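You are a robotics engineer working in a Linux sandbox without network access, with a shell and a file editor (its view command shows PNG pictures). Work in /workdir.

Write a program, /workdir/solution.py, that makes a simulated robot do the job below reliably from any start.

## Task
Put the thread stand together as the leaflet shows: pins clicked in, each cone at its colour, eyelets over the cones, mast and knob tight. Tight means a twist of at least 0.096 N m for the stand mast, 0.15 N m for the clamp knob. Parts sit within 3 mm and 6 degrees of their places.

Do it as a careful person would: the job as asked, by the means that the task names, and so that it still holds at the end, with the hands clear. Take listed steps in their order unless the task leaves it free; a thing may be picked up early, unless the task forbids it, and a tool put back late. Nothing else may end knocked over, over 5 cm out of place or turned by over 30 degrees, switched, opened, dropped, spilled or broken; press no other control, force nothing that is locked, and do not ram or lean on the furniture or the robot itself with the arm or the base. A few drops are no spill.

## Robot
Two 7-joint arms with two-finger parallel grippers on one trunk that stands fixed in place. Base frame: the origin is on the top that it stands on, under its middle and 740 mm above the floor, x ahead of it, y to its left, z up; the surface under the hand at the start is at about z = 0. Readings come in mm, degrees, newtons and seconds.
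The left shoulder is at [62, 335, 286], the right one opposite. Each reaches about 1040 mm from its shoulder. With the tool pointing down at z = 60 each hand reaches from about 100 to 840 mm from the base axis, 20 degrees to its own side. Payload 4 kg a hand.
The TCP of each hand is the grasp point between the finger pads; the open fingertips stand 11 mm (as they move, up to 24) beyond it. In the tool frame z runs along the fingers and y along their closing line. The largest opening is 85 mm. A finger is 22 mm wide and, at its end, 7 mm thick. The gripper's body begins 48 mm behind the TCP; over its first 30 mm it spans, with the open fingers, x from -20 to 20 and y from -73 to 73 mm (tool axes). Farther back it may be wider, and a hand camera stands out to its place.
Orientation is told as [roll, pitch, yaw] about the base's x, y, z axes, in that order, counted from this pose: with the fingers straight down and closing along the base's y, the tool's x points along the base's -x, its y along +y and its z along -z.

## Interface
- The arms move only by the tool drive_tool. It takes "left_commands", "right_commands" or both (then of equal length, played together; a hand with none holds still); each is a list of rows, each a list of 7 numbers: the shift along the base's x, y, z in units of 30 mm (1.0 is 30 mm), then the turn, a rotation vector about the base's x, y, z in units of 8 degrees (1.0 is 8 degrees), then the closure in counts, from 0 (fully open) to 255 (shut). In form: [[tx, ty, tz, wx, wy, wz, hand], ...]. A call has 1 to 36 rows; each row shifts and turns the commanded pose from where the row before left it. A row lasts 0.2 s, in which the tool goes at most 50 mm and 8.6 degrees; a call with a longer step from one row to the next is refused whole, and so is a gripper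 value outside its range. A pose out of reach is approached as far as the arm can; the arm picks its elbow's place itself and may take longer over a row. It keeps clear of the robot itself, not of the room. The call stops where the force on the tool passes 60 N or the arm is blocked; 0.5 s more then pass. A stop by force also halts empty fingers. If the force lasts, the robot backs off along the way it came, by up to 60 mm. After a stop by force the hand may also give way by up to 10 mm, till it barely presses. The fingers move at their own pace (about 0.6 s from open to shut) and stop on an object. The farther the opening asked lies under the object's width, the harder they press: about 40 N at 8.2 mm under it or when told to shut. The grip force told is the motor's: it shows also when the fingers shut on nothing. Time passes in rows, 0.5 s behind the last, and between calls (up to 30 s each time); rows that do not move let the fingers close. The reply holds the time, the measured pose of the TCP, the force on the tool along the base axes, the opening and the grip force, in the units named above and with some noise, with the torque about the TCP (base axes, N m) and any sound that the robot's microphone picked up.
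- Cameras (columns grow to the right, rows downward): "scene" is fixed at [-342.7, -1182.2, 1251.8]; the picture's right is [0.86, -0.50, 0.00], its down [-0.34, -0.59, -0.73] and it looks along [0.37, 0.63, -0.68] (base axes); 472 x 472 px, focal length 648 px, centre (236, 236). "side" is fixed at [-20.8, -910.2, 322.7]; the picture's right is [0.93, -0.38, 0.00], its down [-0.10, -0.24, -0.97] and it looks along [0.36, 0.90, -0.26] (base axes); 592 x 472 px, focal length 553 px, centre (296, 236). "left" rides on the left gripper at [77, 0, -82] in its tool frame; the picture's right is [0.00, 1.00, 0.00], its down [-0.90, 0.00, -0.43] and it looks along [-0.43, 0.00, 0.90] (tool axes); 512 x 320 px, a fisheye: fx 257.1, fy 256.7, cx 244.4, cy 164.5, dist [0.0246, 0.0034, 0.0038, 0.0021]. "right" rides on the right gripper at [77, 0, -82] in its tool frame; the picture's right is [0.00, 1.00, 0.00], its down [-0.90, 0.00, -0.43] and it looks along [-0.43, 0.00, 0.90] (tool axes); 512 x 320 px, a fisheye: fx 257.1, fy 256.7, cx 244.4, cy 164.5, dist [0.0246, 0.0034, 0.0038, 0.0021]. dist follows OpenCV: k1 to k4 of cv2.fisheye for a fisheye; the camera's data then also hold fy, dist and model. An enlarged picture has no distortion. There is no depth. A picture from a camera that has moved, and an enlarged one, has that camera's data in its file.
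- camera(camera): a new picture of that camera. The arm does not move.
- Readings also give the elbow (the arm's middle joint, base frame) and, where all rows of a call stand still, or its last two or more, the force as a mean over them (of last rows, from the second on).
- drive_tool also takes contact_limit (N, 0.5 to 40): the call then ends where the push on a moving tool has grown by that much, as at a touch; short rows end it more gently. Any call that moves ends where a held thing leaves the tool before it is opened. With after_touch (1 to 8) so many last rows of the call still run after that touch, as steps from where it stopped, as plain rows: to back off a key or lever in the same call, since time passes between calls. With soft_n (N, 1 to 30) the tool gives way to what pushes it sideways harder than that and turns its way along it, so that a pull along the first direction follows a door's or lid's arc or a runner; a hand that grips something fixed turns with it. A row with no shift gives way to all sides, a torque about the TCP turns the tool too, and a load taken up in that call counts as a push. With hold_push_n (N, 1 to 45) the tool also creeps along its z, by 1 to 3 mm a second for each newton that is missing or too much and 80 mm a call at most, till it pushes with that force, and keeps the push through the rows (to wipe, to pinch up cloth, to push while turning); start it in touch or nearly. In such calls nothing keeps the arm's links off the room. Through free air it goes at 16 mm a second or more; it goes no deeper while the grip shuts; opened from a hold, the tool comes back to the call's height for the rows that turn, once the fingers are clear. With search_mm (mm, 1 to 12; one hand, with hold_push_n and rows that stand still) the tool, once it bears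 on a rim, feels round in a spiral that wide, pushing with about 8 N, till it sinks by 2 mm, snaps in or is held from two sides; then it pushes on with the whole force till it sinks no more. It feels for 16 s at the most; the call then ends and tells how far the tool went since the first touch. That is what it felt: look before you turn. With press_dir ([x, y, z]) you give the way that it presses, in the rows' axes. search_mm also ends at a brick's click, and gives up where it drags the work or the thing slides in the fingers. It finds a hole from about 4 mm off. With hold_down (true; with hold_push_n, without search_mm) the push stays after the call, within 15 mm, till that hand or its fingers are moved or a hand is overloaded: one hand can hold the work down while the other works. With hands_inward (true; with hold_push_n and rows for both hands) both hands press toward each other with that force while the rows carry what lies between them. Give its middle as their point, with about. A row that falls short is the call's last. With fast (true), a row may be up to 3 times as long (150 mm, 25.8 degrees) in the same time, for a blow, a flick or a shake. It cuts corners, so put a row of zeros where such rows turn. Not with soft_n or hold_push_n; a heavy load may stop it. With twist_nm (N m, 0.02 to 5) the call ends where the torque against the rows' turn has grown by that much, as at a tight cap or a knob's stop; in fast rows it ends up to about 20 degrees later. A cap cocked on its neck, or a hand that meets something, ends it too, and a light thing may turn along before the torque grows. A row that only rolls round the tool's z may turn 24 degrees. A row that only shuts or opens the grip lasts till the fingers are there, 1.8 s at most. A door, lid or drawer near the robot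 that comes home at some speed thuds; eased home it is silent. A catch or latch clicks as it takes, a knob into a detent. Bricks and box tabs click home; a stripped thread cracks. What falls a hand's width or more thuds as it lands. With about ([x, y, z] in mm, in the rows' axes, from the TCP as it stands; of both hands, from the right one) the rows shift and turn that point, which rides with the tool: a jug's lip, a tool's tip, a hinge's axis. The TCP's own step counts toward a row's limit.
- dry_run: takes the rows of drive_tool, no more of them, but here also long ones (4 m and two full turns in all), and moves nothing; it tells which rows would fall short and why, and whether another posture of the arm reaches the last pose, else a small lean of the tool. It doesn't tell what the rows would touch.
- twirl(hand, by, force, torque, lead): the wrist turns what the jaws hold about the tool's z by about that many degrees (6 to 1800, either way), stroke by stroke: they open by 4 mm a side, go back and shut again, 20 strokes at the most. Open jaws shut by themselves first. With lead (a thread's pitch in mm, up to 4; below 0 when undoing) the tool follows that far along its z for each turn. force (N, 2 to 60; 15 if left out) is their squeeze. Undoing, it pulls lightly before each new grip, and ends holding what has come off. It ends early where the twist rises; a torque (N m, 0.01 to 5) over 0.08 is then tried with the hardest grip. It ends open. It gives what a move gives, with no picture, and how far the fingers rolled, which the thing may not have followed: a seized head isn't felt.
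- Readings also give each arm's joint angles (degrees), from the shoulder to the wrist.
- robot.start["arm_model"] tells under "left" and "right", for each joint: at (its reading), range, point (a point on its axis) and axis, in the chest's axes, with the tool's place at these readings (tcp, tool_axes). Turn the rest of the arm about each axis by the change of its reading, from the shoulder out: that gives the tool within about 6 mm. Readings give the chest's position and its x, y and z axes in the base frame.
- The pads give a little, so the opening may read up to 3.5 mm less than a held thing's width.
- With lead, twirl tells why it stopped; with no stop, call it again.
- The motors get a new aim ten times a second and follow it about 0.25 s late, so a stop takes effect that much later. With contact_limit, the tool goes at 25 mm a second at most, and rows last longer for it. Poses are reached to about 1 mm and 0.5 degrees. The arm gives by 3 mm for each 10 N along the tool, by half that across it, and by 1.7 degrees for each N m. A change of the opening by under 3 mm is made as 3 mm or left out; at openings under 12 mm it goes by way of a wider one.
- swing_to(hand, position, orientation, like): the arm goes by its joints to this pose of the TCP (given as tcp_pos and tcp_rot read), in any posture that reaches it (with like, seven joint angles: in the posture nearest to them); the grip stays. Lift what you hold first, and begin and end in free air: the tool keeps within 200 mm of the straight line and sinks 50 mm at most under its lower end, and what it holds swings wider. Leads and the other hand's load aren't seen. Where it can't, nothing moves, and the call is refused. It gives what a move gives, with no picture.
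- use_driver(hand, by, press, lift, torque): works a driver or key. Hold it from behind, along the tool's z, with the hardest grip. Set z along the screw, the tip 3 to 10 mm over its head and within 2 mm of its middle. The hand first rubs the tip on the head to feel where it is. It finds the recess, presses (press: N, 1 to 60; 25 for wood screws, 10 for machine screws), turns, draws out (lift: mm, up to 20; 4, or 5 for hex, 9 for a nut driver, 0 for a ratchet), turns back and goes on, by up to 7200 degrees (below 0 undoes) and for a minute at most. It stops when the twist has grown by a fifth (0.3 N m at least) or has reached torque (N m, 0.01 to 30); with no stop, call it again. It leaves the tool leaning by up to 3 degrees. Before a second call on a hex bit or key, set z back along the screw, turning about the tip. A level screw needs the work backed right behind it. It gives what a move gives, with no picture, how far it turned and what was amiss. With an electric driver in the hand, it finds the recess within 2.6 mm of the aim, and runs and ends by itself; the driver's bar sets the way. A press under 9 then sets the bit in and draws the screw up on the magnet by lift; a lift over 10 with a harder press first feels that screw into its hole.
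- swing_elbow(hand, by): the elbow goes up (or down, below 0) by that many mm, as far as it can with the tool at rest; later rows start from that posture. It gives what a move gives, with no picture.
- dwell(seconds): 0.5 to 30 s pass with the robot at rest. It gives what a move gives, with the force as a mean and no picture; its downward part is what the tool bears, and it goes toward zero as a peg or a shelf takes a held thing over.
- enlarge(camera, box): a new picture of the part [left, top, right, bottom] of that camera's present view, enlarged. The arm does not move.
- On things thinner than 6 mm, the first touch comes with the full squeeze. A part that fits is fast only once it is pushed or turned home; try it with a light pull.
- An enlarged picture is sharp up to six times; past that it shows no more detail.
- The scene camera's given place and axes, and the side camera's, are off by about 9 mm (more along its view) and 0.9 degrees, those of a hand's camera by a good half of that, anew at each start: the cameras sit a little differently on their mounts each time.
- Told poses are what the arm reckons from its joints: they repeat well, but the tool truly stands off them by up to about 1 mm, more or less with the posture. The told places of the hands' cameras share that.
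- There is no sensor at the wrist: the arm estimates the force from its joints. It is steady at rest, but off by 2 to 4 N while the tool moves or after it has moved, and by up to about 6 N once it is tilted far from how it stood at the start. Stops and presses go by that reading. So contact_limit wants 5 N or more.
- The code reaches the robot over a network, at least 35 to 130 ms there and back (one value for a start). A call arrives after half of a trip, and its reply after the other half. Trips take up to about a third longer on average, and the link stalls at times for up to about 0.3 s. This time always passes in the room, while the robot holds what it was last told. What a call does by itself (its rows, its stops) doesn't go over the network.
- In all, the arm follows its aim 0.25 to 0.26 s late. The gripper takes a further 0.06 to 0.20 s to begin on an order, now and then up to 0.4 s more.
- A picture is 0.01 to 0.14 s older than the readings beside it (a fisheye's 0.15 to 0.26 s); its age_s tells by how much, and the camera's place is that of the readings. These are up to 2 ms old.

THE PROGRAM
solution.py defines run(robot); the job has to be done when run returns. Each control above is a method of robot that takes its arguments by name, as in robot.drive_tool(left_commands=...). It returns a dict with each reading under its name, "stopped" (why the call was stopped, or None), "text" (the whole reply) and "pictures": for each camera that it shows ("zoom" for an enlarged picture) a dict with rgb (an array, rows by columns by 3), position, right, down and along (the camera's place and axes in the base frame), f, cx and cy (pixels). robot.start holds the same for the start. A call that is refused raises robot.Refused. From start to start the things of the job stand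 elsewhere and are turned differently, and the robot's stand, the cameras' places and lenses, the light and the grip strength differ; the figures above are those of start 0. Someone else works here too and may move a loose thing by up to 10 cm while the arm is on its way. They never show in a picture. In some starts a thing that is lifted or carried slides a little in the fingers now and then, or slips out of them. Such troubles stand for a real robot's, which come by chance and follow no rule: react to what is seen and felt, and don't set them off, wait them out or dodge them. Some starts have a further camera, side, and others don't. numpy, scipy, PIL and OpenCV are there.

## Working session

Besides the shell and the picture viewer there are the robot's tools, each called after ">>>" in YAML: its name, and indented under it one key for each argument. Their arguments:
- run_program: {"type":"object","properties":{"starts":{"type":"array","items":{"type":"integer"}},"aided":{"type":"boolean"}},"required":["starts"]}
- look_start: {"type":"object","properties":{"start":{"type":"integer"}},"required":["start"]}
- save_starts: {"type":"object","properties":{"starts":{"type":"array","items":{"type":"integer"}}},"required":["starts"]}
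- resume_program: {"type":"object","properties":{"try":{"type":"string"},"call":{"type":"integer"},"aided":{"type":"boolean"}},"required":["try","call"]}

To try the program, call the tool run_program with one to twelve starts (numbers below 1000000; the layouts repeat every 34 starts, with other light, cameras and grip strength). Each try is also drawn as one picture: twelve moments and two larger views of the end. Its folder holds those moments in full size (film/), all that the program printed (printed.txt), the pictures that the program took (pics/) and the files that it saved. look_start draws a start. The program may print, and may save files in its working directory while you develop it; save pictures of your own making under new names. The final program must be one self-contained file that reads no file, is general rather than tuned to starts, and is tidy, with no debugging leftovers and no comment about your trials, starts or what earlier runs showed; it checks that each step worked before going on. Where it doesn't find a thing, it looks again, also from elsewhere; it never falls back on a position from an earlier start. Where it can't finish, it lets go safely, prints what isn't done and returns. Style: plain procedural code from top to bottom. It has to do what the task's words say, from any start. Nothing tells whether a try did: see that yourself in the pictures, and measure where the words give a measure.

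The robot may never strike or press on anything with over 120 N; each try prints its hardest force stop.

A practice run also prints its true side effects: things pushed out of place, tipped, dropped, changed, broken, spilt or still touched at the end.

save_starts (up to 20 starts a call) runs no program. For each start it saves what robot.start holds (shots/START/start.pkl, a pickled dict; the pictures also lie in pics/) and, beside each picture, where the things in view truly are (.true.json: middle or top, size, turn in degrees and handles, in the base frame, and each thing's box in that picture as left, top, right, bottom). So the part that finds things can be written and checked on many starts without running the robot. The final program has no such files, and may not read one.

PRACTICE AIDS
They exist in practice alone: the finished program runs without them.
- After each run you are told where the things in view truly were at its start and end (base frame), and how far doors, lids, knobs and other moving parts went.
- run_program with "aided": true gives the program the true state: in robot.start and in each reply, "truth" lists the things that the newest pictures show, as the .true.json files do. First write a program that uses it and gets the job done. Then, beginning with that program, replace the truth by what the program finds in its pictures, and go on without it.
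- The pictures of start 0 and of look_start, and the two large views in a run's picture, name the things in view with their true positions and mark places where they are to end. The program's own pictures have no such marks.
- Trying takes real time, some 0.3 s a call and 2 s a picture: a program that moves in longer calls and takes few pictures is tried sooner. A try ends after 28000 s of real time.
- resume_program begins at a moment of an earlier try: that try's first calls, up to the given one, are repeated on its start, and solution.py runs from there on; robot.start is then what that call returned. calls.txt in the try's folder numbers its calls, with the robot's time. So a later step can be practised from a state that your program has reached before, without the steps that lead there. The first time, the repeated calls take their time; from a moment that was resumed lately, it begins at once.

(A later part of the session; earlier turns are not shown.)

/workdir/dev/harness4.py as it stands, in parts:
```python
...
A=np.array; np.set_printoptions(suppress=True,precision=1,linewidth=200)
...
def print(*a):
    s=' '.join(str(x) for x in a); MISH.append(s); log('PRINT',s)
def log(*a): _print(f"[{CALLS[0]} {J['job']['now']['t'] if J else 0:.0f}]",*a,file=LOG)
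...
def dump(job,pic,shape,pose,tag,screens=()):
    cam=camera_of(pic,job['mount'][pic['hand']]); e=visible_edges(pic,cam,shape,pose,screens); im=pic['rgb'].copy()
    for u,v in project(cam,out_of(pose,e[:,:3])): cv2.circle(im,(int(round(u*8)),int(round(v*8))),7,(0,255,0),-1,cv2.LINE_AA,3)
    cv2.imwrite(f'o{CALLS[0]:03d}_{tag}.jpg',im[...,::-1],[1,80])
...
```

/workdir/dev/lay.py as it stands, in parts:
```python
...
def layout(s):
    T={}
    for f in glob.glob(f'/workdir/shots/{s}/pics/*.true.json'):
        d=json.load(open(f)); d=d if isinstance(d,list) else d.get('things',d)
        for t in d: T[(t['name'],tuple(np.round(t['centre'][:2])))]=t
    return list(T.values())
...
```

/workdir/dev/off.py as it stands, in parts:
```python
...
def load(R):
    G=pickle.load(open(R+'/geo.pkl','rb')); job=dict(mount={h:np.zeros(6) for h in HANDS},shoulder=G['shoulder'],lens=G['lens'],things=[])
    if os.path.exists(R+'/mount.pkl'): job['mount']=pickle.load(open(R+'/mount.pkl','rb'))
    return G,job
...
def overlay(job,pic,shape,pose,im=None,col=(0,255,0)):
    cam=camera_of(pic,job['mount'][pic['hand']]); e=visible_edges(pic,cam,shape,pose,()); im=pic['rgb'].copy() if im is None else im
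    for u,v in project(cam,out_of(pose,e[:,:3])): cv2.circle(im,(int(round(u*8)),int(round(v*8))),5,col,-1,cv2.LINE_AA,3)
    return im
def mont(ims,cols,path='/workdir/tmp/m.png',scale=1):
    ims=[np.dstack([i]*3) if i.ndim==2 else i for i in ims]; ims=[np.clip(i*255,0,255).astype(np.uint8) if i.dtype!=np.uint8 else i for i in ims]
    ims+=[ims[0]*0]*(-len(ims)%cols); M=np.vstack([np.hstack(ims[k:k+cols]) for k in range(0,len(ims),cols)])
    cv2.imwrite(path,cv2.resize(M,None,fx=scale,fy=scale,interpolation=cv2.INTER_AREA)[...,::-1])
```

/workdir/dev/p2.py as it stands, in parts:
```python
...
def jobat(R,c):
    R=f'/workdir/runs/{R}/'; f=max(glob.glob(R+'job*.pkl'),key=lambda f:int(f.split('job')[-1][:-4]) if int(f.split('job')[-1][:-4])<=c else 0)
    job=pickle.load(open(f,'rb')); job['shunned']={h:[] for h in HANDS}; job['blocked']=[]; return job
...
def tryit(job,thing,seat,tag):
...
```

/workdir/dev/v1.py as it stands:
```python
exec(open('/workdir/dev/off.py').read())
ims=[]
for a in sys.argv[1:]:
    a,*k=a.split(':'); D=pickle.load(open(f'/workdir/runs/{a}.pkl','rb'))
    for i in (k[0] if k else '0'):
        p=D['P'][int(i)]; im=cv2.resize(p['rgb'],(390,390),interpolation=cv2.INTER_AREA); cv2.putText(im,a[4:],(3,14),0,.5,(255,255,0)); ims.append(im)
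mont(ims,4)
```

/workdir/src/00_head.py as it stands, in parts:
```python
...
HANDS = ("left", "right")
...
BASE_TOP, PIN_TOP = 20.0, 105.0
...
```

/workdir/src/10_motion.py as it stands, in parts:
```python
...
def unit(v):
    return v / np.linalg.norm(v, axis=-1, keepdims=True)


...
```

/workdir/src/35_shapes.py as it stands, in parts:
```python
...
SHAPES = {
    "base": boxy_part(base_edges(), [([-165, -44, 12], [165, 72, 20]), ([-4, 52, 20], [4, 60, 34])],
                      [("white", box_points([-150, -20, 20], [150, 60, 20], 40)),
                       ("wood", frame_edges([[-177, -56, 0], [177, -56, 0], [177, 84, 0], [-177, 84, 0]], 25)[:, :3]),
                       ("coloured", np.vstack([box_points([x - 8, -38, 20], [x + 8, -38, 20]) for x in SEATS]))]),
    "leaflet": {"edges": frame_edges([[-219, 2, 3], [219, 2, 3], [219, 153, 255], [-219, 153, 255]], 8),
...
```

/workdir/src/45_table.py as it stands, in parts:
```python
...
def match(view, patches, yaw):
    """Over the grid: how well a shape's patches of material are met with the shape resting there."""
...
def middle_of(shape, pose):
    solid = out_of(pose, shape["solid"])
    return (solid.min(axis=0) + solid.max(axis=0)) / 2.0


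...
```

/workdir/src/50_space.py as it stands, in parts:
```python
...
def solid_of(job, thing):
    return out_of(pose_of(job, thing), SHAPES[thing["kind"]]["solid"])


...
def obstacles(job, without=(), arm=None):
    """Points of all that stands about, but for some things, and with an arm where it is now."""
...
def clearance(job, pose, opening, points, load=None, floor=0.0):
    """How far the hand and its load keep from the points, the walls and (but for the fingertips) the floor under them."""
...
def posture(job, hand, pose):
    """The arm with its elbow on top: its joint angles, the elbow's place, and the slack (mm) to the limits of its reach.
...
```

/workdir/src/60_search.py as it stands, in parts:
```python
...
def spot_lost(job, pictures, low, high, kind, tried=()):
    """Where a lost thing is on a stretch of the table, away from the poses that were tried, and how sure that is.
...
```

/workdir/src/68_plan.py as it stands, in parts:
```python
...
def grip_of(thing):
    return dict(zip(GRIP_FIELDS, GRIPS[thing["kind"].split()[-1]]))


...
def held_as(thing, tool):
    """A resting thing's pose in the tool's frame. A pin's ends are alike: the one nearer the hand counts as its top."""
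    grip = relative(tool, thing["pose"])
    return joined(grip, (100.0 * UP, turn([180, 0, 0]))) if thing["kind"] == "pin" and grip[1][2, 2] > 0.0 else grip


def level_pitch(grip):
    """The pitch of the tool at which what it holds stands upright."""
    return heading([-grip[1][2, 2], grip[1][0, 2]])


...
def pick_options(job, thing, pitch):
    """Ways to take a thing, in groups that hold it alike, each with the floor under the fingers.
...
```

```bash
cd /workdir; sed -n '276,292p' runs/040_start124/calls.txt | cut -c1-200; grep -h "  ease" runs/040_start*/log.txt runs/037_start*/log.txt | awk '{print $4,$5,$6}' | sort | uniq -c | sort -k2,2n -k3,3n | awk '{printf "%s×(%s %s %s) ",$1,$2,$3,$4}'; echo; for a in "123 620 720" "124 260 320" "126 150 210" "130 280 340"; do set -- $a; dev/G 040_start$1 $2 $3 "PICK pad|ease" | cut -c1-170; done
```

```text
276 496.4 s drive_tool
277 496.4 s enlarge
278 498.7 s drive_tool
279 500.9 s drive_tool
280 503.4 s drive_tool
281 504.9 s drive_tool
282 506.5 s drive_tool
283 508.5 s drive_tool
284 510.4 s drive_tool
285 512.4 s drive_tool
286 515.2 s drive_tool
287 516.7 s drive_tool
288 518.6 s drive_tool
289 520.4 s drive_tool
290 522.2 s drive_tool
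291 522.2 s enlarge
292 524.6 s drive_tool
1×(1 53.1 1.9) 2×(1 53.1 2.0) 1×(1 53.2 1.2) 1×(1 53.2 2.2) 1×(1 53.3 2.0) 1×(1 53.4 1.6) 1×(1 53.5 1.9) 1×(1 53.5 2.3) 1×(1 53.5 3.1) 2×(1 53.5 1.7) 2×(1 53.5 2.5) 2×(1 53.5 2.8) 1×(1 53.6 1.7) 1×(1 53.6 1.8) 1×(1 53.6 2.0) 1×(1 53.6 2.2) 1×(1 53.6 2.4) 1×(1 53.6 2.5) 1×(1 53.6 2.6) 1×(1 53.6 2.7) 1×(1 53.6 2.9) 1×(1 53.7 2.5) 1×(1 53.8 1.5) 1×(1 53.8 1.9) 2×(1 53.8 2.2) 2×(1 53.9 1.6) 1×(1 54.0 1.5) 1×(1 54.0 1.8) 1×(1 54.0 1.9) 1×(1 54.0 2.0) 1×(1 54.0 2.1) 1×(1 54.0 2.5) 1×(1 54.0 2.9) 1×(1 54.0 3.0) 2×(1 54.0 2.3) 3×(1 54.0 2.2) 1×(1 54.1 2.3) 2×(1 54.1 2.4) 1×(1 54.4 1.6) 1×(1 54.4 2.4) 1×(1 54.4 2.7) 1×(1 54.4 3.6) 1×(3 53.5 1.5) 1×(3 53.5 2.8) 1×(4 54.0 2.1) 1×(4 54.4 2.4) 1×(7 52.8 0.0) 1×(7 52.9 0.0) 1×(7 52.9 0.1) 1×(10 52.4 0.0) 1×(10 52.8 0.1) 1×(10 52.9 0.1) 1×(10 52.9 0.2) 1×(10 53.2 0.0) 1×(10 53.3 0.1) 1×(10 54.0 2.1) 
[637 1217] PICK pad right [315.6 -388.8 0.] yaw,pitch [165. -5.]
[655 1250] ease 10 52.8 0.1
[667 1268] PICK pad right [314.9 -393.9 0.] yaw,pitch [165. -5.]
[686 1311] ease 10 52.4 0.0
[698 1328] PICK pad right [315.4 -394.4 0.] yaw,pitch [165. -5.]
[714 1361] PICK pad right [397.4 -358.6 0.] yaw,pitch [-165. -0.]
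[270 483] PICK pad right [560.8 -451. 0.] yaw,pitch [180. -0.]
[289 520] ease 10 53.2 0.0
[304 546] PICK pad right [561.9 -445.9 0.] yaw,pitch [-165. -0.]
[312 565] ease 1 54.0 2.2
[162 262] PICK pad left [384.5 -51.5 0.] yaw,pitch [135. -0.]
[180 298] ease 10 52.9 0.1
[196 338] PICK pad left [397.2 -43.2 0.] yaw,pitch [120. -0.]
[206 358] ease 1 54.0 2.1
[288 506] PICK pad right [409.7 -479.1 0.] yaw,pitch [150. -0.]
[307 545] ease 10 52.9 0.2
[322 568] PICK pad right [410.5 -482.9 0.] yaw,pitch [150. -0.]
[332 590] ease 1 54.0 2.2
```

```bash
cd /workdir; cat dev/lay.py | head -12; cat > dev/e1.py <<'EOF'
exec(open('/workdir/dev/lay.py').read())
import re,glob,math
R=[]
for f in sorted(glob.glob('/workdir/runs/0[34][07]_start*/log.txt')+glob.glob('/workdir/runs/03[89]_start*/log.txt')):
    s=int(f.split('start')[1].split('/')[0])
    if '030_' in f: continue
    T=[t for t in layout(s%34) if 'felt' in t['name']]; cur=None
    for l in open(f):
        m=re.search(r'PICK pad \w+ \[\s*(\S+)\s+(\S+).*yaw,pitch \[\s*(\S+)',l)
        if m:
            x,y,yaw=map(float,m.groups()); t=min(T,key=lambda t:math.hypot(t['centre'][0]-x,t['centre'][1]-y))
            cur=(yaw-t['yaw']) if math.hypot(t['centre'][0]-x,t['centre'][1]-y)<4 and not t.get('u') else None; t['u']=1
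        m=re.search(r'  ease (\d+) (\S+) (\S+)',l)
        if m and cur is not None: R.append((round(cur%90),round(cur%180),int(m[1]),float(m[2]),float(m[3])))
print(' '.join(f"{a}/{b}:{f}"+('' if n==1 else f'*{n}') for a,b,n,o,f in sorted(R)))
EOF
python3 dev/e1.py
```

```text
import json,glob,numpy as np,cv2
def layout(s):
    T={}
    for f in glob.glob(f'/workdir/shots/{s}/pics/*.true.json'):
        d=json.load(open(f)); d=d if isinstance(d,list) else d.get('things',d)
        for t in d: T[(t['name'],tuple(np.round(t['centre'][:2])))]=t
    return list(T.values())
if __name__=='__main__':
    print(json.load(open('/workdir/shots/0/pics/000_scene.true.json')).__repr__()[:1500])
    ims=[]
    for s in range(34):
        im=np.full((250,330,3),255,np.uint8); P=lambda p:(int(165-p[1]/4.4),int(215-p[0]/4.4))
{'time_s': 0.0, 'things': [{'name': 'stand base', 'centre': [216.0, 14.0, 17.0], 'size': [330.0, 116.0, 34.0], 'yaw': 52.0, 'tilt': 0, 'foot_top_z': [0.0, 34.0], 'box': [159, 195, 201, 282]}, {'name': 'felt pad', 'centre': [388.0, -282.0, 5.0], 'size': [58.0, 58.0, 9.0], 'yaw': -48.0, 'tilt': 0, 'foot_top_z': [0.0, 9.0], 'box': [292, 274, 315, 293]}, {'name': 'cone insert', 'centre': [240.0, 320.0, 22.0], 'size': [34.0, 34.0, 44.0], 'yaw': 89.0, 'tilt': 0, 'foot_top_z': [0.0, 44.0], 'box': [146, 165, 157, 182]}, {'name': 'thread cone', 'centre': [425.0, 405.0, 54.0], 'size': [56.0, 56.0, 108.0], 'yaw': -7.0, 'tilt': 0, 'foot_top_z': [0.0, 108.0], 'box': [184, 116, 200, 151]}, {'name': 'felt pad', 'centre': [217.0, -375.0, 5.0], 'size': [58.0, 58.0, 9.0], 'yaw': -36.0, 'tilt': 0, 'foot_top_z': [0.0, 9.0], 'box': [255, 325, 279, 346]}, {'name': 'cone insert', 'centre': [210.0, 241.0, 22.0], 'size': [34.0, 34.0, 44.0], 'yaw': -120.0, 'tilt': 0, 'foot_top_z': [0.0, 44.0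], 'box': [148, 182, 160, 199]}, {'name': 'thread cone', 'centre': [564.0, 153.0, 54.0], 'size': [56.0, 56.0, 108.0], 'yaw': 84.0, 'tilt': 0, 'foot_top_z': [0.0, 108.0], 'box': [265, 154, 279, 179]}, {'name': 'felt pad', 'centre': [211.0, -244.0, 5.0], 'size': [58.0, 58.0, 9.0], 'yaw': -50.0, 'tilt': 0, 'foot_top_z': [0.0, 9.0], 'box': [226, 291, 249, 310]}, {'name': 'cone insert', 'centre': [464.0, 321.0, 22.0], 'size': [34.0, 34.0, 44.0], 'yaw': 19.0, 'tilt': 0, 'foot_top_z': [0.0, 44.0], 'box': [210, 143, 220, 1
2/92:2.5 4/4:3.9 11/11:2.4 12/12:2.4 12/102:2.0 16/106:2.0 18/108:1.6 19/19:2.2 19/109:2.2 20/110:2.0 20/110:2.4 21/21:2.4 21/111:2.3 22/112:2.6 22/112:0.0*7 23/113:3.1 24/24:1.6 27/27:2.0 28/118:1.9 31/31:2.6 31/31:3.6 31/121:0.1*10 32/122:1.9 35/125:2.2 38/38:2.0 38/38:1.7 41/131:2.5 44/134:2.5 44/134:0.2*10 47/137:2.4 47/137:0.0*10 48/48:2.8 49/49:1.5*3 50/140:2.5 52/142:2.0 54/144:1.6 55/55:0.1*10 55/145:2.0 58/58:1.9 59/59:1.5 59/149:1.2 61/61:2.3 63/63:1.5 63/63:2.7 64/154:0.0*7 65/155:2.4 66/66:3.1 66/66:2.5 67/67:2.3 67/67:0.1*10 70/160:1.7 72/162:2.2 73/73:2.2 73/163:1.9 75/75:1.9 76/166:1.7 77/77:2.4 82/172:2.3 87/87:2.5 88/178:2.8 88/178:2.8*3 89/179:2.1*4
```

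```bash
cd /workdir; cat > dev/p5.py <<'EOF'
exec(open('/workdir/dev/p2.py').read().split("if __name__")[0])
def jobview(R,c):
    job=jobat(R,c); f=max([f for f in glob.glob(f'/workdir/runs/{R}/view*.pkl') if int(f.split('view')[-1][:-4])<=c],key=lambda f:int(f.split('view')[-1][:-4]))
    D=pickle.load(open(f,'rb')); job['things']=D['things']; job['base']=D['things'][0]; return job,D
def lostthing(R,c,kind):
    job,D=jobview(R,c); t=[t for t in job['things'] if t['kind']==kind and t['on'] is None][0]
    pose,s=spot_lost(job,D['P'],D['low'],D['high'],kind); t.update(pose=pose,on='table'); return job,t,s
def why(job,t,pitches=(0,-20,20,-45,45)):
    points={0.0:obstacles(job,[t]),BASE_TOP:obstacles(job,[t,job['base']])}
    near=sorted([(round(cKDTree(solid_of(job,o)).query(solid_of(job,t))[0].min()),o['kind']) for o in job['things'] if o is not t and o['on'] in('table','rack','stand')])[:4]; print(' near',near)
    for pitch in pitches:
        G=pick_options(job,t,float(pitch)); o=f' pitch {pitch}: '
        for floor,g in G:
            w=g[0]; o+=f"[gap {min(clearance(job,p,grip_of(t)['open'],points[floor],floor=floor) for p in w):.0f} slack "+'/'.join(f'{min(posture(job,h,p)[2] for p in w):.0f}' for h in HANDS)+f' lv {level_pitch(held_as(t,w[0])):.0f}] '
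        print(o)
if __name__=='__main__':
  for R,c in (('040_start130',430),('040_start130',645),('040_start128',424),('040_start126',547),('040_start123',872),('040_start124',497)):
    job,t,s=lostthing(R,c,'insert'); print(R,c,t['pose'][0],t['pose'][1][:,2],round(s,2)); why(job,t)
EOF
python3 dev/p5.py
```

```text
040_start130 430 [313.22 330.03  17.99] [ 0.96  0.25 -0.13] 0.64
 near [(6, 'green cone'), (31, 'yellow cone'), (93, 'blue cone'), (127, 'base')]
 pitch 0: [gap 0 slack -63/-13 lv -98] [gap 0 slack -11/-13 lv 98] 
 pitch -20: [gap 0 slack -172/49 lv -118] [gap 0 slack 83/-95 lv 78] 
 pitch 20: [gap 0 slack -89/-95 lv -78] [gap 0 slack -172/49 lv 118] 
 pitch -45: [gap 0 slack -186/106 lv -143] [gap 0 slack 67/-190 lv 53] 
 pitch 45: [gap 0 slack -94/-190 lv -53] [gap 0 slack -186/87 lv 143] 
040_start130 645 [ 392.48 -117.72   18.26] [-0.69 -0.71 -0.16] 0.08
 near [(3, 'base'), (38, 'bar'), (71, 'rack'), (76, 'pad')]
 pitch 0: 
 pitch -20: 
 pitch 20: 
 pitch -45: 
 pitch 45: 
040_start128 424 [495.85 380.24  18.26] [ 0.87  0.47 -0.16] 0.91
 near [(86, 'leaflet'), (90, 'green cone'), (132, 'bar'), (143, 'blue cone')]
 pitch 0: [gap 19 slack -41/-140 lv -99] [gap 35 slack 61/-140 lv 99] 
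 pitch -20: [gap 1 slack -8/-44 lv -119] [gap 40 slack 94/-255 lv 79] 
 pitch 20: [gap 40 slack -65/-255 lv -79] [gap 25 slack -8/-44 lv 119] 
 pitch -45: [gap 0 slack -109/59 lv -144] [gap -58 slack -34/-377 lv 54] 
 pitch 45: [gap -58 slack -68/-377 lv -54] [gap 0 slack -109/59 lv 144] 
040_start126 547 [150.19 330.36  18.26] [-0.61  0.78 -0.16] 0.8
 near [(90, 'insert'), (113, 'insert'), (121, 'base'), (142, 'yellow cone')]
 pitch 0: [gap 0 slack -210/25 lv -99] [gap 0 slack -210/25 lv 99] 
 pitch -20: [gap 0 slack -78/86 lv -119] [gap 0 slack -158/-70 lv 79] 
 pitch 20: [gap 0 slack -158/-70 lv -79] [gap 0 slack -96/90 lv 119] 
 pitch -45: [gap 0 slack 30/84 lv -144] [gap 0 slack -56/-176 lv 54] 
 pitch 45: [gap 0 slack -103/-176 lv -54] [gap 0 slack -104/50 lv 144] 
040_start123 872 [408.3   48.28  18.37] [ 0.01 -0.99 -0.16] 0.45
 near [(2, 'bar'), (3, 'base'), (55, 'pad'), (59, 'pin')]
 pitch 0: [gap 0 slack 43/84 lv -99] [gap 0 slack 64/27 lv 99] 
 pitch -20: [gap 0 slack 29/86 lv -119] [gap 0 slack 112/32 lv 79] 
 pitch 20: [gap 0 slack -13/32 lv -79] [gap 0 slack 29/-16 lv 119] 
 pitch -45: [gap 0 slack -17/-51 lv -144] [gap 0 slack 16/26 lv 54] 
 pitch 45: [gap 0 slack -31/-63 lv -54] [gap 0 slack -81/-51 lv 144] 
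040_start124 497 [ 348.32 -200.77   29.26] [ 0.2  -0.88 -0.42] 0.6
 near [(3, 'base'), (107, 'rack'), (108, 'pad'), (131, 'pad')]
 pitch 0: [gap 2 slack -58/15 lv -115] [gap 2 slack 82/15 lv 115] 
 pitch -20: [gap 3 slack -21/63 lv -135] [gap 1 slack -41/42 lv 95] 
 pitch 20: [gap 1 slack -65/-8 lv -95] [gap 3 slack 27/-11 lv 135] 
 pitch -45: [gap 0 slack -110/114 lv -160] [gap 6 slack -169/-9 lv 70] 
 pitch 45: [gap 6 slack -169/-80 lv -70] [gap 3 slack -110/-60 lv 160] 
```

```bash
cd /workdir; cat > dev/p6.py <<'EOF'
exec(open('/workdir/dev/p5.py').read().split("if __name__=='__main__':\n  for R")[0])
ims=[]
for a in sys.argv[1:]:
    R,c,kind=a.split(':'); R='040_start'+R if '_' not in R else R; c=int(c)
    job,t,s=lostthing(R,c,kind); _,D=jobview(R,c); print(R,c,t['pose'][0],t['pose'][1][:,2],round(s,2)); why(job,t,(0,-30,30))
    m=middle_of(SHAPES[kind],t['pose']); p=min(D['P'],key=lambda p:np.linalg.norm(unit(m-p['position'])-p['along']))
    ims.append(cv2.resize(overlay(job,p,SHAPES[kind],t['pose']),(330,330),interpolation=cv2.INTER_AREA))
mont(ims,4)
EOF
ls runs/040_start12[379]/view*.pkl | sed 's/runs.040_start//; s/.pkl//' | tr '\n' ' '; dev/G 040_start123 416 548 "SPOTF|free|found|plan" | head -30
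```

```text
123/view039 123/view089 123/view123 123/view138 123/view198 123/view207 123/view266 123/view278 123/view332 123/view344 123/view425 123/view436 123/view499 123/view511 123/view520 123/view532 123/view544 123/view667 123/view698 123/view714 123/view778 123/view838 123/view849 123/view905 127/view037 127/view086 127/view1000 127/view1012 127/view1021 127/view1027 127/view1061 127/view1075 127/view1087 127/view115 127/view124 127/view180 127/view189 127/view223 127/view235 127/view294 127/view305 127/view317 127/view349 127/view361 127/view373 127/view391 127/view407 127/view422 127/view434 127/view487 127/view499 127/view508 127/view514 127/view548 127/view562 127/view574 127/view585 127/view594 127/view653 127/view668 127/view680 127/view692 127/view714 127/view743 127/view749 127/view752 127/view761 127/view770 127/view826 127/view840 127/view852 127/view884 127/view896 127/view905 127/view917 127/view929 127/view938 127/view950 129/view037 129/view086 129/view115 129/view124 129/view211 129/view220 129/view257 129/view266 129/view357 129/view368 129/view437 129/view449 129/view508 129/view572 129/view581 129/view645 129/view654 129/view712 129/view721 [425 792] SPOTF pin (([546.3, -168.3, 0.]), 0, 0) 0.30 cpu 9
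[436 825] SPOTF pin (([562.3, -192.1, 0.]), 0, 0) 0.17 cpu 5
[436 825] free pin [550.2 -167.5 0.] 0.0 tilt 0.0 d [3.8 0.8 0.] share 0.15
[453 856] free pin [314.9 -104.6 0.1] -88.8 tilt 1.4 d [-6.1 -4.7 -4.8] share 0.08
[465 876] free pin [493.1 -304.6 1.4] -90.0 tilt 4.7 d [-2.9 -0.6 -4.6] share 0.15
[499 916] SPOTF pin (([282.7, -117.1, 23.5]), -89, 90) 0.38 cpu 30
[511 964] SPOTF pin (([428. , -75.5, 1.7]), 0, 2) 0.26 cpu 10
[520 990] SPOTF pin (([433.2, -153.4, 3.5]), 96, 90) 0.23 cpu 9
[520 990] free pin [425.5 -76.1 1.7] 0.0 tilt 2.0 d [-2.5 -0.6 0.] share 0.18
[520 990] SPOTF pin (([284.3, -217.3, 22.2]), -78, 92) 0.30 cpu 31
[532 1040] SPOTF pin (([433.6, -153.4, 3.5]), 96, 90) 0.30 cpu 9
[544 1070] SPOTF pin (([432.8, -153.6, 3.5]), 96, 90) 0.22 cpu 10
[544 1070] free pin [433.7 -153.5 3.5] 96.0 tilt 90.0 d [0.1 -0. 0.] share 0.58
[544 1070] found pin table [433.7 -153.5 3.5] 90
[544 1070] plan pin seat inf None cpu 1
[544 1070] plan pin table inf None cpu 1
[544 1070] plan pin seat 4.9 right cpu 0
[544 1070] plan pin seat 4.9 None cpu 0
```

```bash
cd /workdir; python3 dev/p6.py 123:532:pin 127:124:pin 127:189:pin 129:124:pin 123:849:insert 130:430:insert 124:497:insert 126:547:insert 2>&1 | cut -c1-260
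```

```text
040_start123 532 [ 433.62 -153.45    3.46] [-0.11  0.99  0.  ] 0.3
 near [(2, 'bar'), (29, 'base'), (73, 'rack'), (103, 'pin')]
 pitch 0: [gap 0 slack 99/50 lv -90] [gap 0 slack -8/50 lv 90] [gap 0 slack 110/52 lv -90] [gap 0 slack -6/52 lv 90] [gap 0 slack 112/54 lv -90] [gap 0 slack -3/54 lv 90] [gap 0 slack 107/56 lv -90] [gap 0 slack -1/56 lv 90] [gap 0 slack 102/58 lv -90] [gap 0 
 pitch -30: [gap 0 slack -60/70 lv 60] [gap 0 slack 27/117 lv 60] [gap 0 slack -48/68 lv 60] [gap 0 slack 28/112 lv 60] [gap 0 slack -43/67 lv 60] [gap 0 slack 28/108 lv 60] [gap 0 slack -43/65 lv 60] [gap 0 slack 29/104 lv 60] [gap 0 slack -15/64 lv 60] [gap 
 pitch 30: [gap 0 slack 27/-11 lv -60] [gap 0 slack -60/-3 lv -60] [gap 0 slack 28/-11 lv -60] [gap 0 slack -48/-1 lv -60] [gap 0 slack 28/-11 lv -60] [gap 0 slack -43/1 lv -60] [gap 0 slack 29/-11 lv -60] [gap 0 slack -43/3 lv -60] [gap 0 slack 30/-11 lv -60]
040_start127 124 [430.68  44.44   3.46] [ 0.37 -0.93  0.  ] 0.34
 near [(1, 'bar'), (18, 'rack'), (28, 'base'), (100, 'leaflet')]
 pitch 0: [gap 0 slack -16/89 lv -90] [gap 0 slack 74/89 lv 90] [gap 0 slack -18/87 lv -90] [gap 0 slack 78/87 lv 90] [gap 0 slack -20/85 lv -90] [gap 0 slack 83/85 lv 90] [gap 0 slack -22/84 lv -90] [gap 0 slack 88/84 lv 90] [gap 0 slack -24/82 lv -90] [gap 0
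 pitch -30: [gap 0 slack -14/81 lv 60] [gap 0 slack 37/87 lv 60] [gap 0 slack -9/85 lv 60] [gap 0 slack 29/89 lv 60] [gap 0 slack -3/90 lv 60] [gap 0 slack 20/90 lv 60] [gap 0 slack 4/94 lv 60] [gap 0 slack 10/92 lv 60] [gap 0 slack 12/99 lv 60] [gap 0 slack -
 pitch 30: [gap 0 slack -51/55 lv -60] [gap 0 slack -30/16 lv -60] [gap 0 slack -50/52 lv -60] [gap 0 slack -20/17 lv -60] [gap 0 slack -50/50 lv -60] [gap 0 slack -9/17 lv -60] [gap 0 slack -50/47 lv -60] [gap 0 slack 1/18 lv -60] [gap 0 slack -49/45 lv -60] 
040_start127 189 [404.95  13.86   2.54] [-0.   -0.98  0.21] 0.39
 near [(1, 'base'), (29, 'pin'), (52, 'bar'), (67, 'rack')]
 pitch 0: [gap 0 slack 34/72 lv -78] [gap 0 slack 73/33 lv 78] [gap 0 slack 31/68 lv -78] [gap 0 slack 76/37 lv 78] [gap 0 slack 27/64 lv -78] [gap 0 slack 80/41 lv 78] [gap 0 slack 24/62 lv -78] [gap 0 slack 83/44 lv 78] [gap 0 slack 21/59 lv -78] [gap 0 slac
 pitch -30: [gap 0 slack 45/61 lv 72] [gap 0 slack 60/45 lv 48] [gap 0 slack 44/66 lv 72] [gap 0 slack 53/46 lv 48] [gap 0 slack 42/71 lv 72] [gap 0 slack 45/48 lv 48] [gap 0 slack 41/77 lv 72] [gap 0 slack 40/49 lv 48] [gap 0 slack 40/81 lv 72] [gap 0 slack 3
 pitch 30: [gap 0 slack -24/7 lv -48] [gap 0 slack 10/-25 lv -72] [gap 0 slack -24/1 lv -48] [gap 0 slack 15/-25 lv -72] [gap 0 slack -24/-5 lv -48] [gap 0 slack 21/-25 lv -72] [gap 0 slack -24/-9 lv -48] [gap 0 slack 28/-25 lv -72] [gap 0 slack -24/-11 lv -48
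040_start129 124 [405.16  10.3    3.46] [ 0.06 -1.    0.  ] 0.43
 near [(8, 'base'), (48, 'bar'), (61, 'rack'), (101, 'pin')]
 pitch 0: [gap 0 slack 23/71 lv -90] [gap 0 slack 74/46 lv 90] [gap 0 slack 19/68 lv -90] [gap 0 slack 78/50 lv 90] [gap 0 slack 16/64 lv -90] [gap 0 slack 82/54 lv 90] [gap 0 slack 14/62 lv -90] [gap 0 slack 86/57 lv 90] [gap 0 slack 11/58 lv -90] [gap 0 slac
 pitch -30: [gap 0 slack 40/68 lv 60] [gap 0 slack 53/50 lv 60] [gap 0 slack 39/74 lv 60] [gap 0 slack 46/51 lv 60] [gap 0 slack 37/80 lv 60] [gap 0 slack 39/52 lv 60] [gap 0 slack 36/84 lv 60] [gap 0 slack 32/53 lv 60] [gap 0 slack 34/89 lv 60] [gap 0 slack 2
 pitch 30: [gap 0 slack -30/14 lv -60] [gap 0 slack 6/-19 lv -60] [gap 0 slack -29/9 lv -60] [gap 0 slack 13/-19 lv -60] [gap 0 slack -29/4 lv -60] [gap 0 slack 21/-19 lv -60] [gap 0 slack -29/0 lv -60] [gap 0 slack 29/-19 lv -60] [gap 0 slack -29/-4 lv -60] [
040_start123 849 [408.3   48.28  18.37] [ 0.01 -0.99 -0.16] 0.45
 near [(2, 'bar'), (3, 'base'), (55, 'pad'), (59, 'pin')]
 pitch 0: [gap 0 slack 43/84 lv -99] [gap 0 slack 64/27 lv 99] 
 pitch -30: [gap 0 slack 48/41 lv -129] [gap 0 slack 74/42 lv 69] 
 pitch 30: [gap 0 slack -24/32 lv -69] [gap 0 slack -4/-23 lv 129] 
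040_start130 430 [313.22 330.03  17.99] [ 0.96  0.25 -0.13] 0.64
 near [(6, 'green cone'), (31, 'yellow cone'), (93, 'blue cone'), (127, 'base')]
 pitch 0: [gap 0 slack -63/-13 lv -98] [gap 0 slack -11/-13 lv 98] 
 pitch -30: [gap 0 slack -161/75 lv -128] [gap 0 slack 117/-135 lv 68] 
 pitch 30: [gap 0 slack -92/-135 lv -68] [gap 0 slack -161/75 lv 128] 
040_start124 497 [ 348.32 -200.77   29.26] [ 0.2  -0.88 -0.42] 0.6
 near [(3, 'base'), (107, 'rack'), (108, 'pad'), (131, 'pad')]
 pitch 0: [gap 2 slack -58/15 lv -115] [gap 2 slack 82/15 lv 115] 
 pitch -30: [gap 3 slack -4/93 lv -145] [gap 4 slack -96/70 lv 85] 
 pitch 30: [gap 4 slack -96/-49 lv -85] [gap 3 slack -4/-38 lv 145] 
040_start126 547 [150.19 330.36  18.26] [-0.61  0.78 -0.16] 0.8
 near [(90, 'insert'), (113, 'insert'), (121, 'base'), (142, 'yellow cone')]
 pitch 0: [gap 0 slack -210/25 lv -99] [gap 0 slack -210/25 lv 99] 
 pitch -30: [gap 0 slack -33/73 lv -129] [gap 0 slack -115/-115 lv 69] 
 pitch 30: [gap 0 slack -115/-115 lv -69] [gap 0 slack -103/73 lv 129] 
```

View /workdir/tmp/m.png

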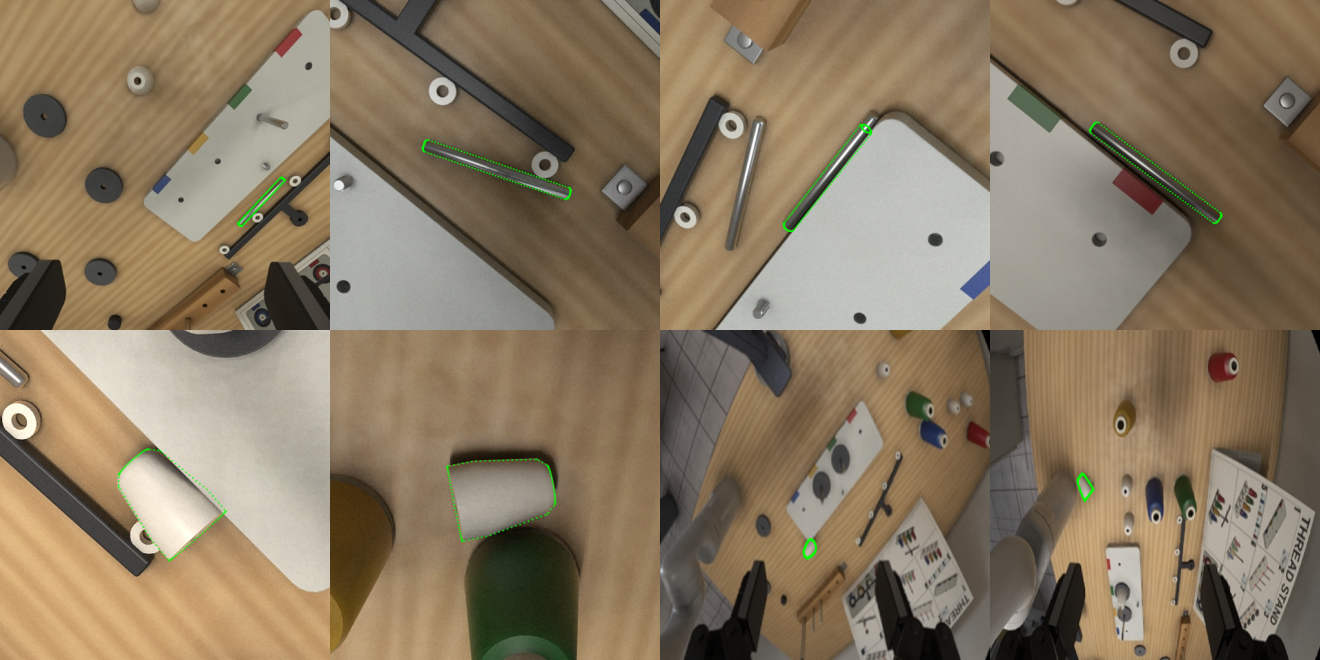

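```bash
cd /workdir
cat > dev/p7.py <<'EOF'
exec(open('/workdir/dev/p5.py').read().split("if __name__=='__main__':\n  for R")[0])
CASES='123:532:pin 127:124:pin 127:189:pin 129:124:pin 123:849:insert 130:430:insert 124:497:insert 126:547:insert 128:424:insert'.split()
if not os.path.exists('/workdir/tmp/cases.pkl'):
    C={}
    for a in CASES:
        R,c,kind=a.split(':'); job,t,s=lostthing('040_start'+R,int(c),kind); C[a]=(job,t)
    pickle.dump(C,open('/workdir/tmp/cases.pkl','wb'))
C=pickle.load(open('/workdir/tmp/cases.pkl','rb'))
if __name__=='__main__':
  for a,(job,t) in C.items(): tryit(job,t,A([40,0,5. if t['kind']=='pin' else 29.]),a)
EOF
python3 dev/p7.py; python3 dev/v1.py 040_start125/view794:012 >/dev/null 2>&1; ls runs/040_start12[58]/view*.pkl | sed 's/runs.040_start//; s/.pkl//; s/view//' | tr '\n' ' '; dev/G 040_start128 441 645 "SPOTF|free" | head -20
```

```text
123:532:pin: seat inf table inf (2s) NO SHOVE (26s)
127:124:pin: seat inf table inf (2s) shove#6 112 60 cost 79 pitch -28 -> seat inf table inf (6s)
127:189:pin: seat inf table inf (2s) NO SHOVE (22s)
129:124:pin: seat inf table inf (2s) shove#0 -87 150 cost 51 pitch -12 -> seat 179 table 57 (6s)
123:849:insert: seat inf table inf (0s) shove#0 91 210 cost 84 pitch -0 -> seat inf table 202 (2s)
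130:430:insert: seat inf table inf (0s) shove#22 164 120 cost 31 pitch -28 -> seat inf table inf (5s)
124:497:insert: seat inf table 363 (1s)
126:547:insert: seat inf table inf (0s) shove#9 68 60 cost 43 pitch -28 -> seat inf table 439 (2s)
128:424:insert: seat inf table 211 (1s)
125/034 125/086 125/1005 125/1017 125/1028 125/1080 125/1089 125/1098 125/1112 125/1121 125/1153 125/1170 125/1179 125/1188 125/1200 125/1223 125/1235 125/126 125/140 125/161 125/173 125/271 125/283 125/422 125/431 125/481 125/498 125/507 125/540 125/613 125/625 125/683 125/692 125/704 125/715 125/724 125/750 125/759 125/776 125/785 125/794 125/806 125/815 125/875 125/886 125/895 125/904 125/916 125/955 125/967 125/979 125/996 128/037 128/086 128/1022 128/1036 128/1048 128/1062 128/1071 128/1089 128/1103 128/114 128/1152 128/1166 128/1178 128/1191 128/1200 128/1229 128/123 128/1241 128/1253 128/1265 128/1277 128/1301 128/1312 128/1356 128/1367 128/1381 128/1395 128/1407 128/1436 128/1450 128/1459 128/1473 128/1485 128/1505 128/1514 128/1568 128/1582 128/1594 128/1607 128/1621 128/1649 128/1663 128/1675 128/1684 128/1696 128/229 128/240 128/412 128/424 128/450 128/459 128/506 128/520 128/532 128/548 128/560 128/589 128/603 128/615 128/628 128/642 128/660 128/674 128/720 128/737 128/748 128/765 128/777 128/806 128/823 128/832 128/844 128/856 128/878 128/887 128/939 128/959 128/971 128/985 128/996 [450 791] SPOTF insert (([358.6, 260.6, 18.3]), -65, 99) 0.18 cpu 5
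[459 812] SPOTF insert (([338.5, 245. , 26.8]), -101, 109) 0.15 cpu 6
[459 812] free insert [359.2 256.6 18.3] -61.2 tilt 99.0 d [0.5 -4. 0.] share 0.12
[468 835] free insert [269.2 174.8 24.] -91.6 tilt 8.0 d [-10.6 7.5 -5.4] share 0.15
[477 851] free insert [274.1 163.4 99.3] -92.2 tilt 2.0 d [-5.7 -3.9 -6.1] share 0.06
[506 886] SPOTF insert (([112.6, 449. , 18.3]), -135, 99) 0.55 cpu 14
[520 923] SPOTF insert (([128.1, 440.3, 18.3]), -128, 99) 0.38 cpu 2
[532 947] SPOTF insert (([177.8, 505. , 18.3]), 78, 99) 0.09 cpu 4
[532 947] free insert [131.7 441.2 30.2] -129.9 tilt 121.1 d [3.5 0.9 11.9] share 0.22
[532 947] SPOTF insert (([196.9, 7.2, 33.4]), -171, 117) 0.43 cpu 17
[548 998] SPOTF insert (([250.9, 109.9, 18.3]), -72, 99) 0.27 cpu 5
[560 1024] SPOTF insert (([347.3, 138.8, 24.3]), 3, 92) 0.18 cpu 6
[560 1024] free insert [252. 108.3 18.3] -82.0 tilt 99.0 d [1.1 -1.7 0.] share 0.25
[589 1066] SPOTF insert (([158.7, 448.8, 18.3]), -45, 99) 0.41 cpu 16
[603 1107] SPOTF insert (([146. , 464. , 44.4]), -180, 177) 0.39 cpu 2
[615 1130] SPOTF insert (([185.6, 475.5, 17.6]), -19, 96) 0.09 cpu 3
[615 1130] free insert [144.4 461.6 44.8] -178.3 tilt 165.4 d [-1.6 -2.4 0.4] share 0.16
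[615 1130] SPOTF insert (([197.4, 5.4, 32.4]), -168, 113) 0.37 cpu 15
[628 1174] SPOTF insert (([194.9, -2.3, 18.]), -168, 97) 0.26 cpu 5
[642 1203] SPOTF insert (([230.7, -50.9, 28.7]), -101, 112) 0.17 cpu 6
```

```bash
cd /workdir; python3 dev/v1.py 040_start128/view520:01 040_start128/view532:01 040_start125/view625:012 040_start125/view794:0
```

```text
(no output)
```

View /workdir/tmp/m.png

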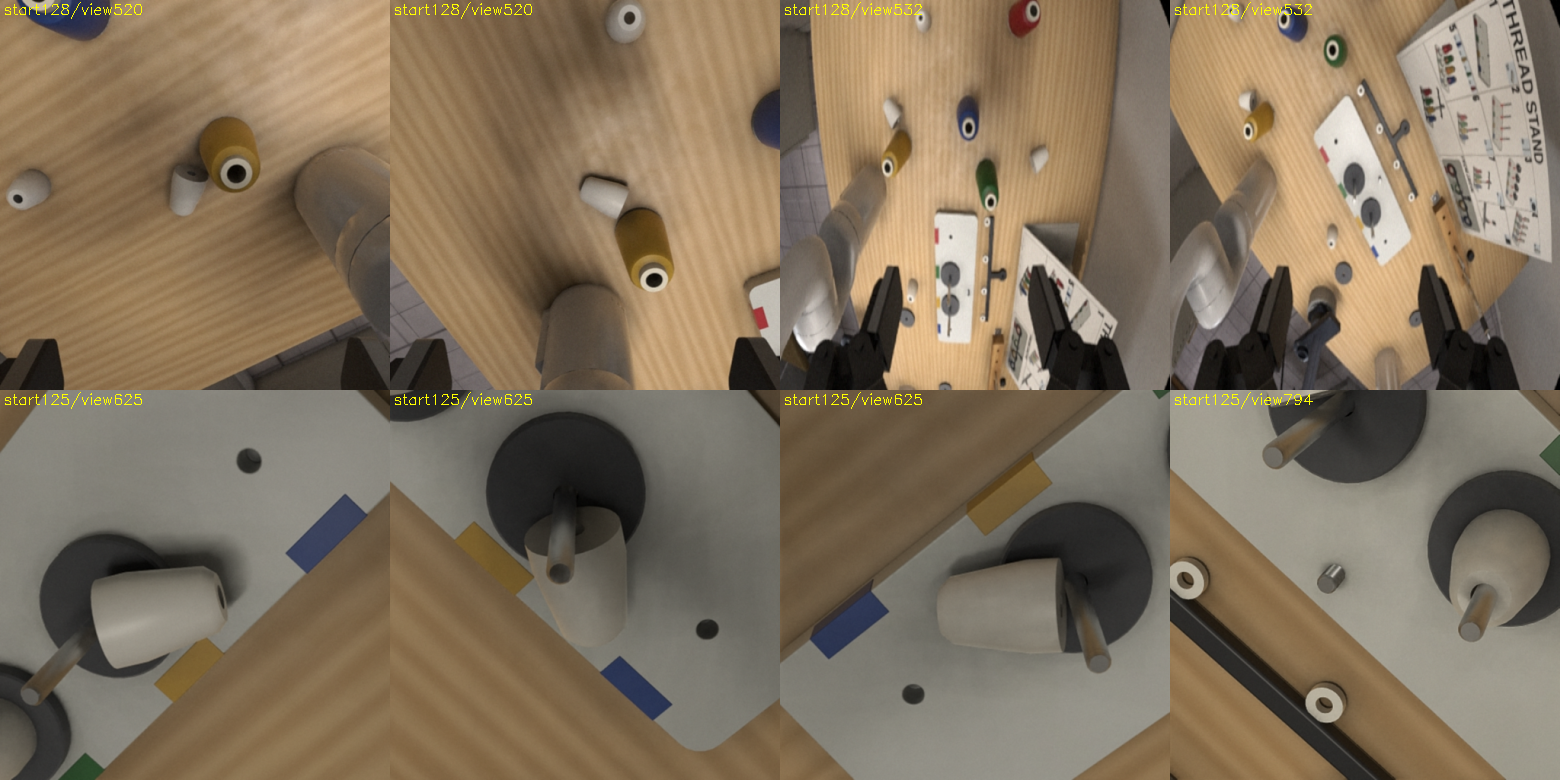

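```bash
cd /workdir; cat > dev/sl.py <<'EOF'
import glob,re
n=0
for f in sorted(glob.glob('/workdir/runs/0[2-9][0-9]_start*/log.txt')):
    L=open(f).read().split('\n'); last=None; drop=-99
    for i,l in enumerate(L):
        m=re.match(r'\[(\d+) (\d+)\]',l)
        if not m: continue
        c,t=int(m[1]),int(m[2])
        if 'DROP' in l: drop=c
        if '  picked' in l: last=(c,t,re.search(r'\[([^\]]*)\]',l[l.index('picked'):])[1])
        if 'slipped out' in l and c-drop>6 and 'pad' not in l.split(':')[-1]:
            d=[x for x in L[max(0,i-8):i] if 'drive' in x and ('left the' in x or 'thud' in x)]
            fo=[x for x in L[i:i+80] if ' found ' in x][:1]
            print(f.split('/')[3],re.sub(' +',' ',l.split(':')[-1][5:20]),'dt',t-last[1] if last else None,'dc',c-last[0] if last else None,'from',re.sub(' +',' ',last[2]) if last else '', 'at',re.sub(' +',' ',re.search(r' [lr] \[([^\]]*)\]',d[0])[1]) if d else '', re.sub(' +',' ',fo[0].split('found')[1]) if fo else '')
EOF
python3 dev/sl.py | cut -c1-170
```

```text
024_start6 green cone slip dt 2 dc 2 from 396.5 279. 200.1 at 524.4 252.5 234.1 
026_start6 pin slipped out dt 4 dc 2 from  445.1 -294.6 188.8 at 270.5 -89.4 227.8  table [295.8 -96.6 23.5] 90
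032_start1 pin slipped out dt 6 dc 4 from  443.3 -294.6 189.  at 331.4 -94.4 218.2  table [-215.1 598.2 30.2] 106
034_start14 insert slipped  dt 36 dc 19 from 260.6 421.4 169.7 at  494.5 -404.2 289.7  table [ 521.6 -332.3 31.5] 97
034_start19 insert slipped  dt 60 dc 67 from 363.5 545.4 123.  at 294.2 467.4 175.7 
034_start20 pin slipped out dt 19 dc 9 from  162.2 -370.3 122.6 at  527.6 -303.2 125.3  table [ 528.7 -332.4 0. ] 0
034_start20 mast slipped ou dt 100 dc 40 from  628.7 -337.6 119.3 at  633.5 -330.2 60.9 
034_start24 red cone slippe dt 7 dc 4 from 520.6 601. 168.9 at 512.1 431.3 239.1  table [492.3 455.5 28. ] 95
037_start105 pin slipped out dt 10 dc 4 from  494. -301. 188.7 at 323.5 -65.2 227.9  table [258.3 -54. 23.5] 90
037_start109 pin slipped out dt 10 dc 7 from  494.6 -245. 188.7 at 297.2 -27.5 181.5 
037_start111 yellow cone sli dt 11 dc 4 from 210.5 472.1 169.5 at 380.3 168.7 274.2  table [468.8 171.3 35.5] 100
038_start112 yellow cone sli dt 47 dc 25 from 467.6 103.6 169.1 at 325.3 344.4 165.3  table [358.5 341.8 28. ] 95
039_start114 pin slipped out dt 6 dc 4 from  494.1 -209.2 189.6 at 324. 13.4 157.4  pin table [323.7 12.6 16.9] 2
```

```bash
cd /workdir; W=210 dev/G 040_start128 146 170 | tail -14; echo; X=zzz W=170 dev/G 040_start124 151 168 | tail -12; echo; X=zzz W=170 dev/G 040_start122 228 246 | tail -8;  echo; X=zzz W=170 dev/G 040_start126 770 782 | tail -12
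```

```text
[148 257] PICK pin right [359.4 48.8 3.5] yaw,pitch [-67.1 -35.]
[151 262] fit pin [359.1 47.8 3.5] -67.0 d [-0.3 -1. 0.] share 0.79
[152 267] drive r [383.1 -10.4 39.1] [0.3 -35.1 -67.1] F[-0.3 -0.5 0.5] op 27.9/0.1 []
[154 268] fit pin [359.1 47.6 3.5] -67.1 d [-0. -0.2 0.] share 0.85
[155 271] drive r [383.9 -11.2 27.1] [0.5 -34.7 -67.2] F[-2.4 0.9 0.7] op 27.9/0.2 []
[159 276] held pin [-15.9 -0.3 39.2] d [0.4 -0.3 -0.8] tilt 89.6 share 0.86 true off [0.9 0.5 -0.3] tilt 90
[159 276] picked r [383.5 -11.5 122.1] [0.4 -34.8 -67.2] F[-1. 1.5 -1.] op 7.9/38.7
[162 284] fit base [279. 127.1 0.] -92.4 d [0.7 -0.2 0.] share 0.92
[163 284] held pin [-16.2 -0.4 38.6] d [-0.3 -0. -0.6] tilt 1.3 share 0.86 true off [0.6 0.5 -0.3] tilt 1
[164 288] drive r [351.6 123.2 82.4] [0.6 56.1 -32.3] F[-0.6 0.6 0.] op 7.9/38.4 ['right forearm leant on something, up to 17 N', 'stopped in row 8 (right hand): arm was blocked (forearm on something outside); 
[164 288] PRINT pin at green mark: right hand did not get there: stopped in row 8 (right hand): arm was blocked (forearm on something outside); commanded pose is now measured one
[168 291] fit base [278.9 127.3 -0.4] -92.4 d [0. 0.2 0.] share 0.92
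[169 291] held pin [-16.1 -0.4 38.6] d [0.1 -0. -0.1] tilt 0.1 share 0.85 true off [0.2 0.2 0.3] tilt 0
[170 295] drive r [349.5 123.2 63.8] [0.6 56.1 -32.3] F[-1.9 -0.1 1.8] op 7.9/39.7 ['right forearm leant on something, up to 6 N']

[151 252] plan pin seat 242.2 right cpu 2
[151 252] PICK pin right [440.8 -71.8 3.5] yaw,pitch [-68.9 35.]
[152 252] dry_r r [397.9 -174.8 349.3] [15.1 -1.3 -69.6] F[0.1 -1.4 0.4] op 85.2/0.1 ['every row is in reach']
[154 258] fit pin [441.2 -72.1 3.5] -68.9 d [0.4 -0.2 0.] share 0.71
[155 263] drive r [464.3 -129. 38.6] [-0.3 34.9 -68.9] F[0.2 2.2 0.8] op 27.6/0.1 []
[159 267] fit pin [442. -71.9 3.5] -69.3 d [0.7 0.2 0.] share 0.65
[160 269] drive r [463.8 -130. 27.] [0. 35.3 -69.2] F[1.4 1.5 0.9] op 27.6/0.1 []
[164 274] held pin [36.8 -0.2 55.1] d [-0.2 -0.2 -0.] tilt 89.2 share 0.93 true off [0.2 0.3 -0.5] tilt 90
[164 274] picked r [464. -130. 121.7] [-0.6 35.1 -69.5] F[-0.5 2. -0.9] op 8.0/27.5
[164 274] PRINT pin at green mark: right hand has no clear way
[165 274] dry_r r [464. -130. 121.7] [-0.6 35.1 -69.5] F[-0.5 2. -0.9] op 8.0/27.5 ['every row is in reach']
[168 287] fit base [274.6 -36.9 0.] -92.2 d [-0.4 -0.5 0.] share 0.99

[240 387] plan pad seat 23.0 None cpu 0
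[240 387] plan pad seat 22.0 left cpu 0
[240 387] plan pad seat 22.0 None cpu 0
[241 387] dry_r r [290.9 -10.8 165.4] [0.6 -57.3 179.] F[0.7 -1. -1.8] op 23.6/0.1 ['every row is in reach']
[243 395] dry_r l [297.1 496.4 471.3] [-0.1 0. -144.7] F[0.2 -0.8 1.5] op 85.2/0.2 ['every row is in reach']
[245 400] swing l [379. 446.5 430.3] [-0.2 0. -160.] F[2.4 -1.7 0.9] op 85.2/0.0 []
[245 400] PICK pad left [171.7 -177.7 0.] yaw,pitch [90. -0.]
[246 400] dry_r l [379. 446.5 430.3] [-0.2 0. -160.] F[2.4 -1.7 0.9] op 85.2/0.0 ['every row is in reach']

[772 1472] fit cone [384.4 290.1 28.] 26.3 d [-0.2 -0.1 0.] share 0.54
[773 1474] drive r [328.2 262. 33.5] [0.3 -35.2 26.3] F[0. -1.3 0.3] op 68.4/0.1 []
[777 1480] held green cone [-47.6 0.2 40.4] d [0.5 0.2 -0.3] tilt 94.5 share 0.93 true off [0.4 1.1 0.6] tilt 95
[777 1480] picked r [328. 262.3 128.5] [0.3 -35.2 26.3] F[-0.4 -0.3 0.] op 48.2/28.5
[777 1480] PUT DOWN right
[777 1480] PRINT green cone: right hand has no clear way
[777 1480] PUT DOWN right
[778 1480] dry_r r [328. 262.3 128.5] [0.3 -35.2 26.3] F[-0.4 -0.3 0.] op 48.2/28.5 ['every row is in reach']
[781 1497] held green cone [-47.8 0.2 40.2] d [-0.1 0. -0.2] tilt 4.5 share 0.92 true off [-0.3 -0.6 0.6] tilt 4
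[782 1497] dry_r r [629.4 -240.6 158.9] [-0.6 55. 119.5] F[-0.3 0.5 -0.3] op 48.2/28.5 ['every row is in reach']
```

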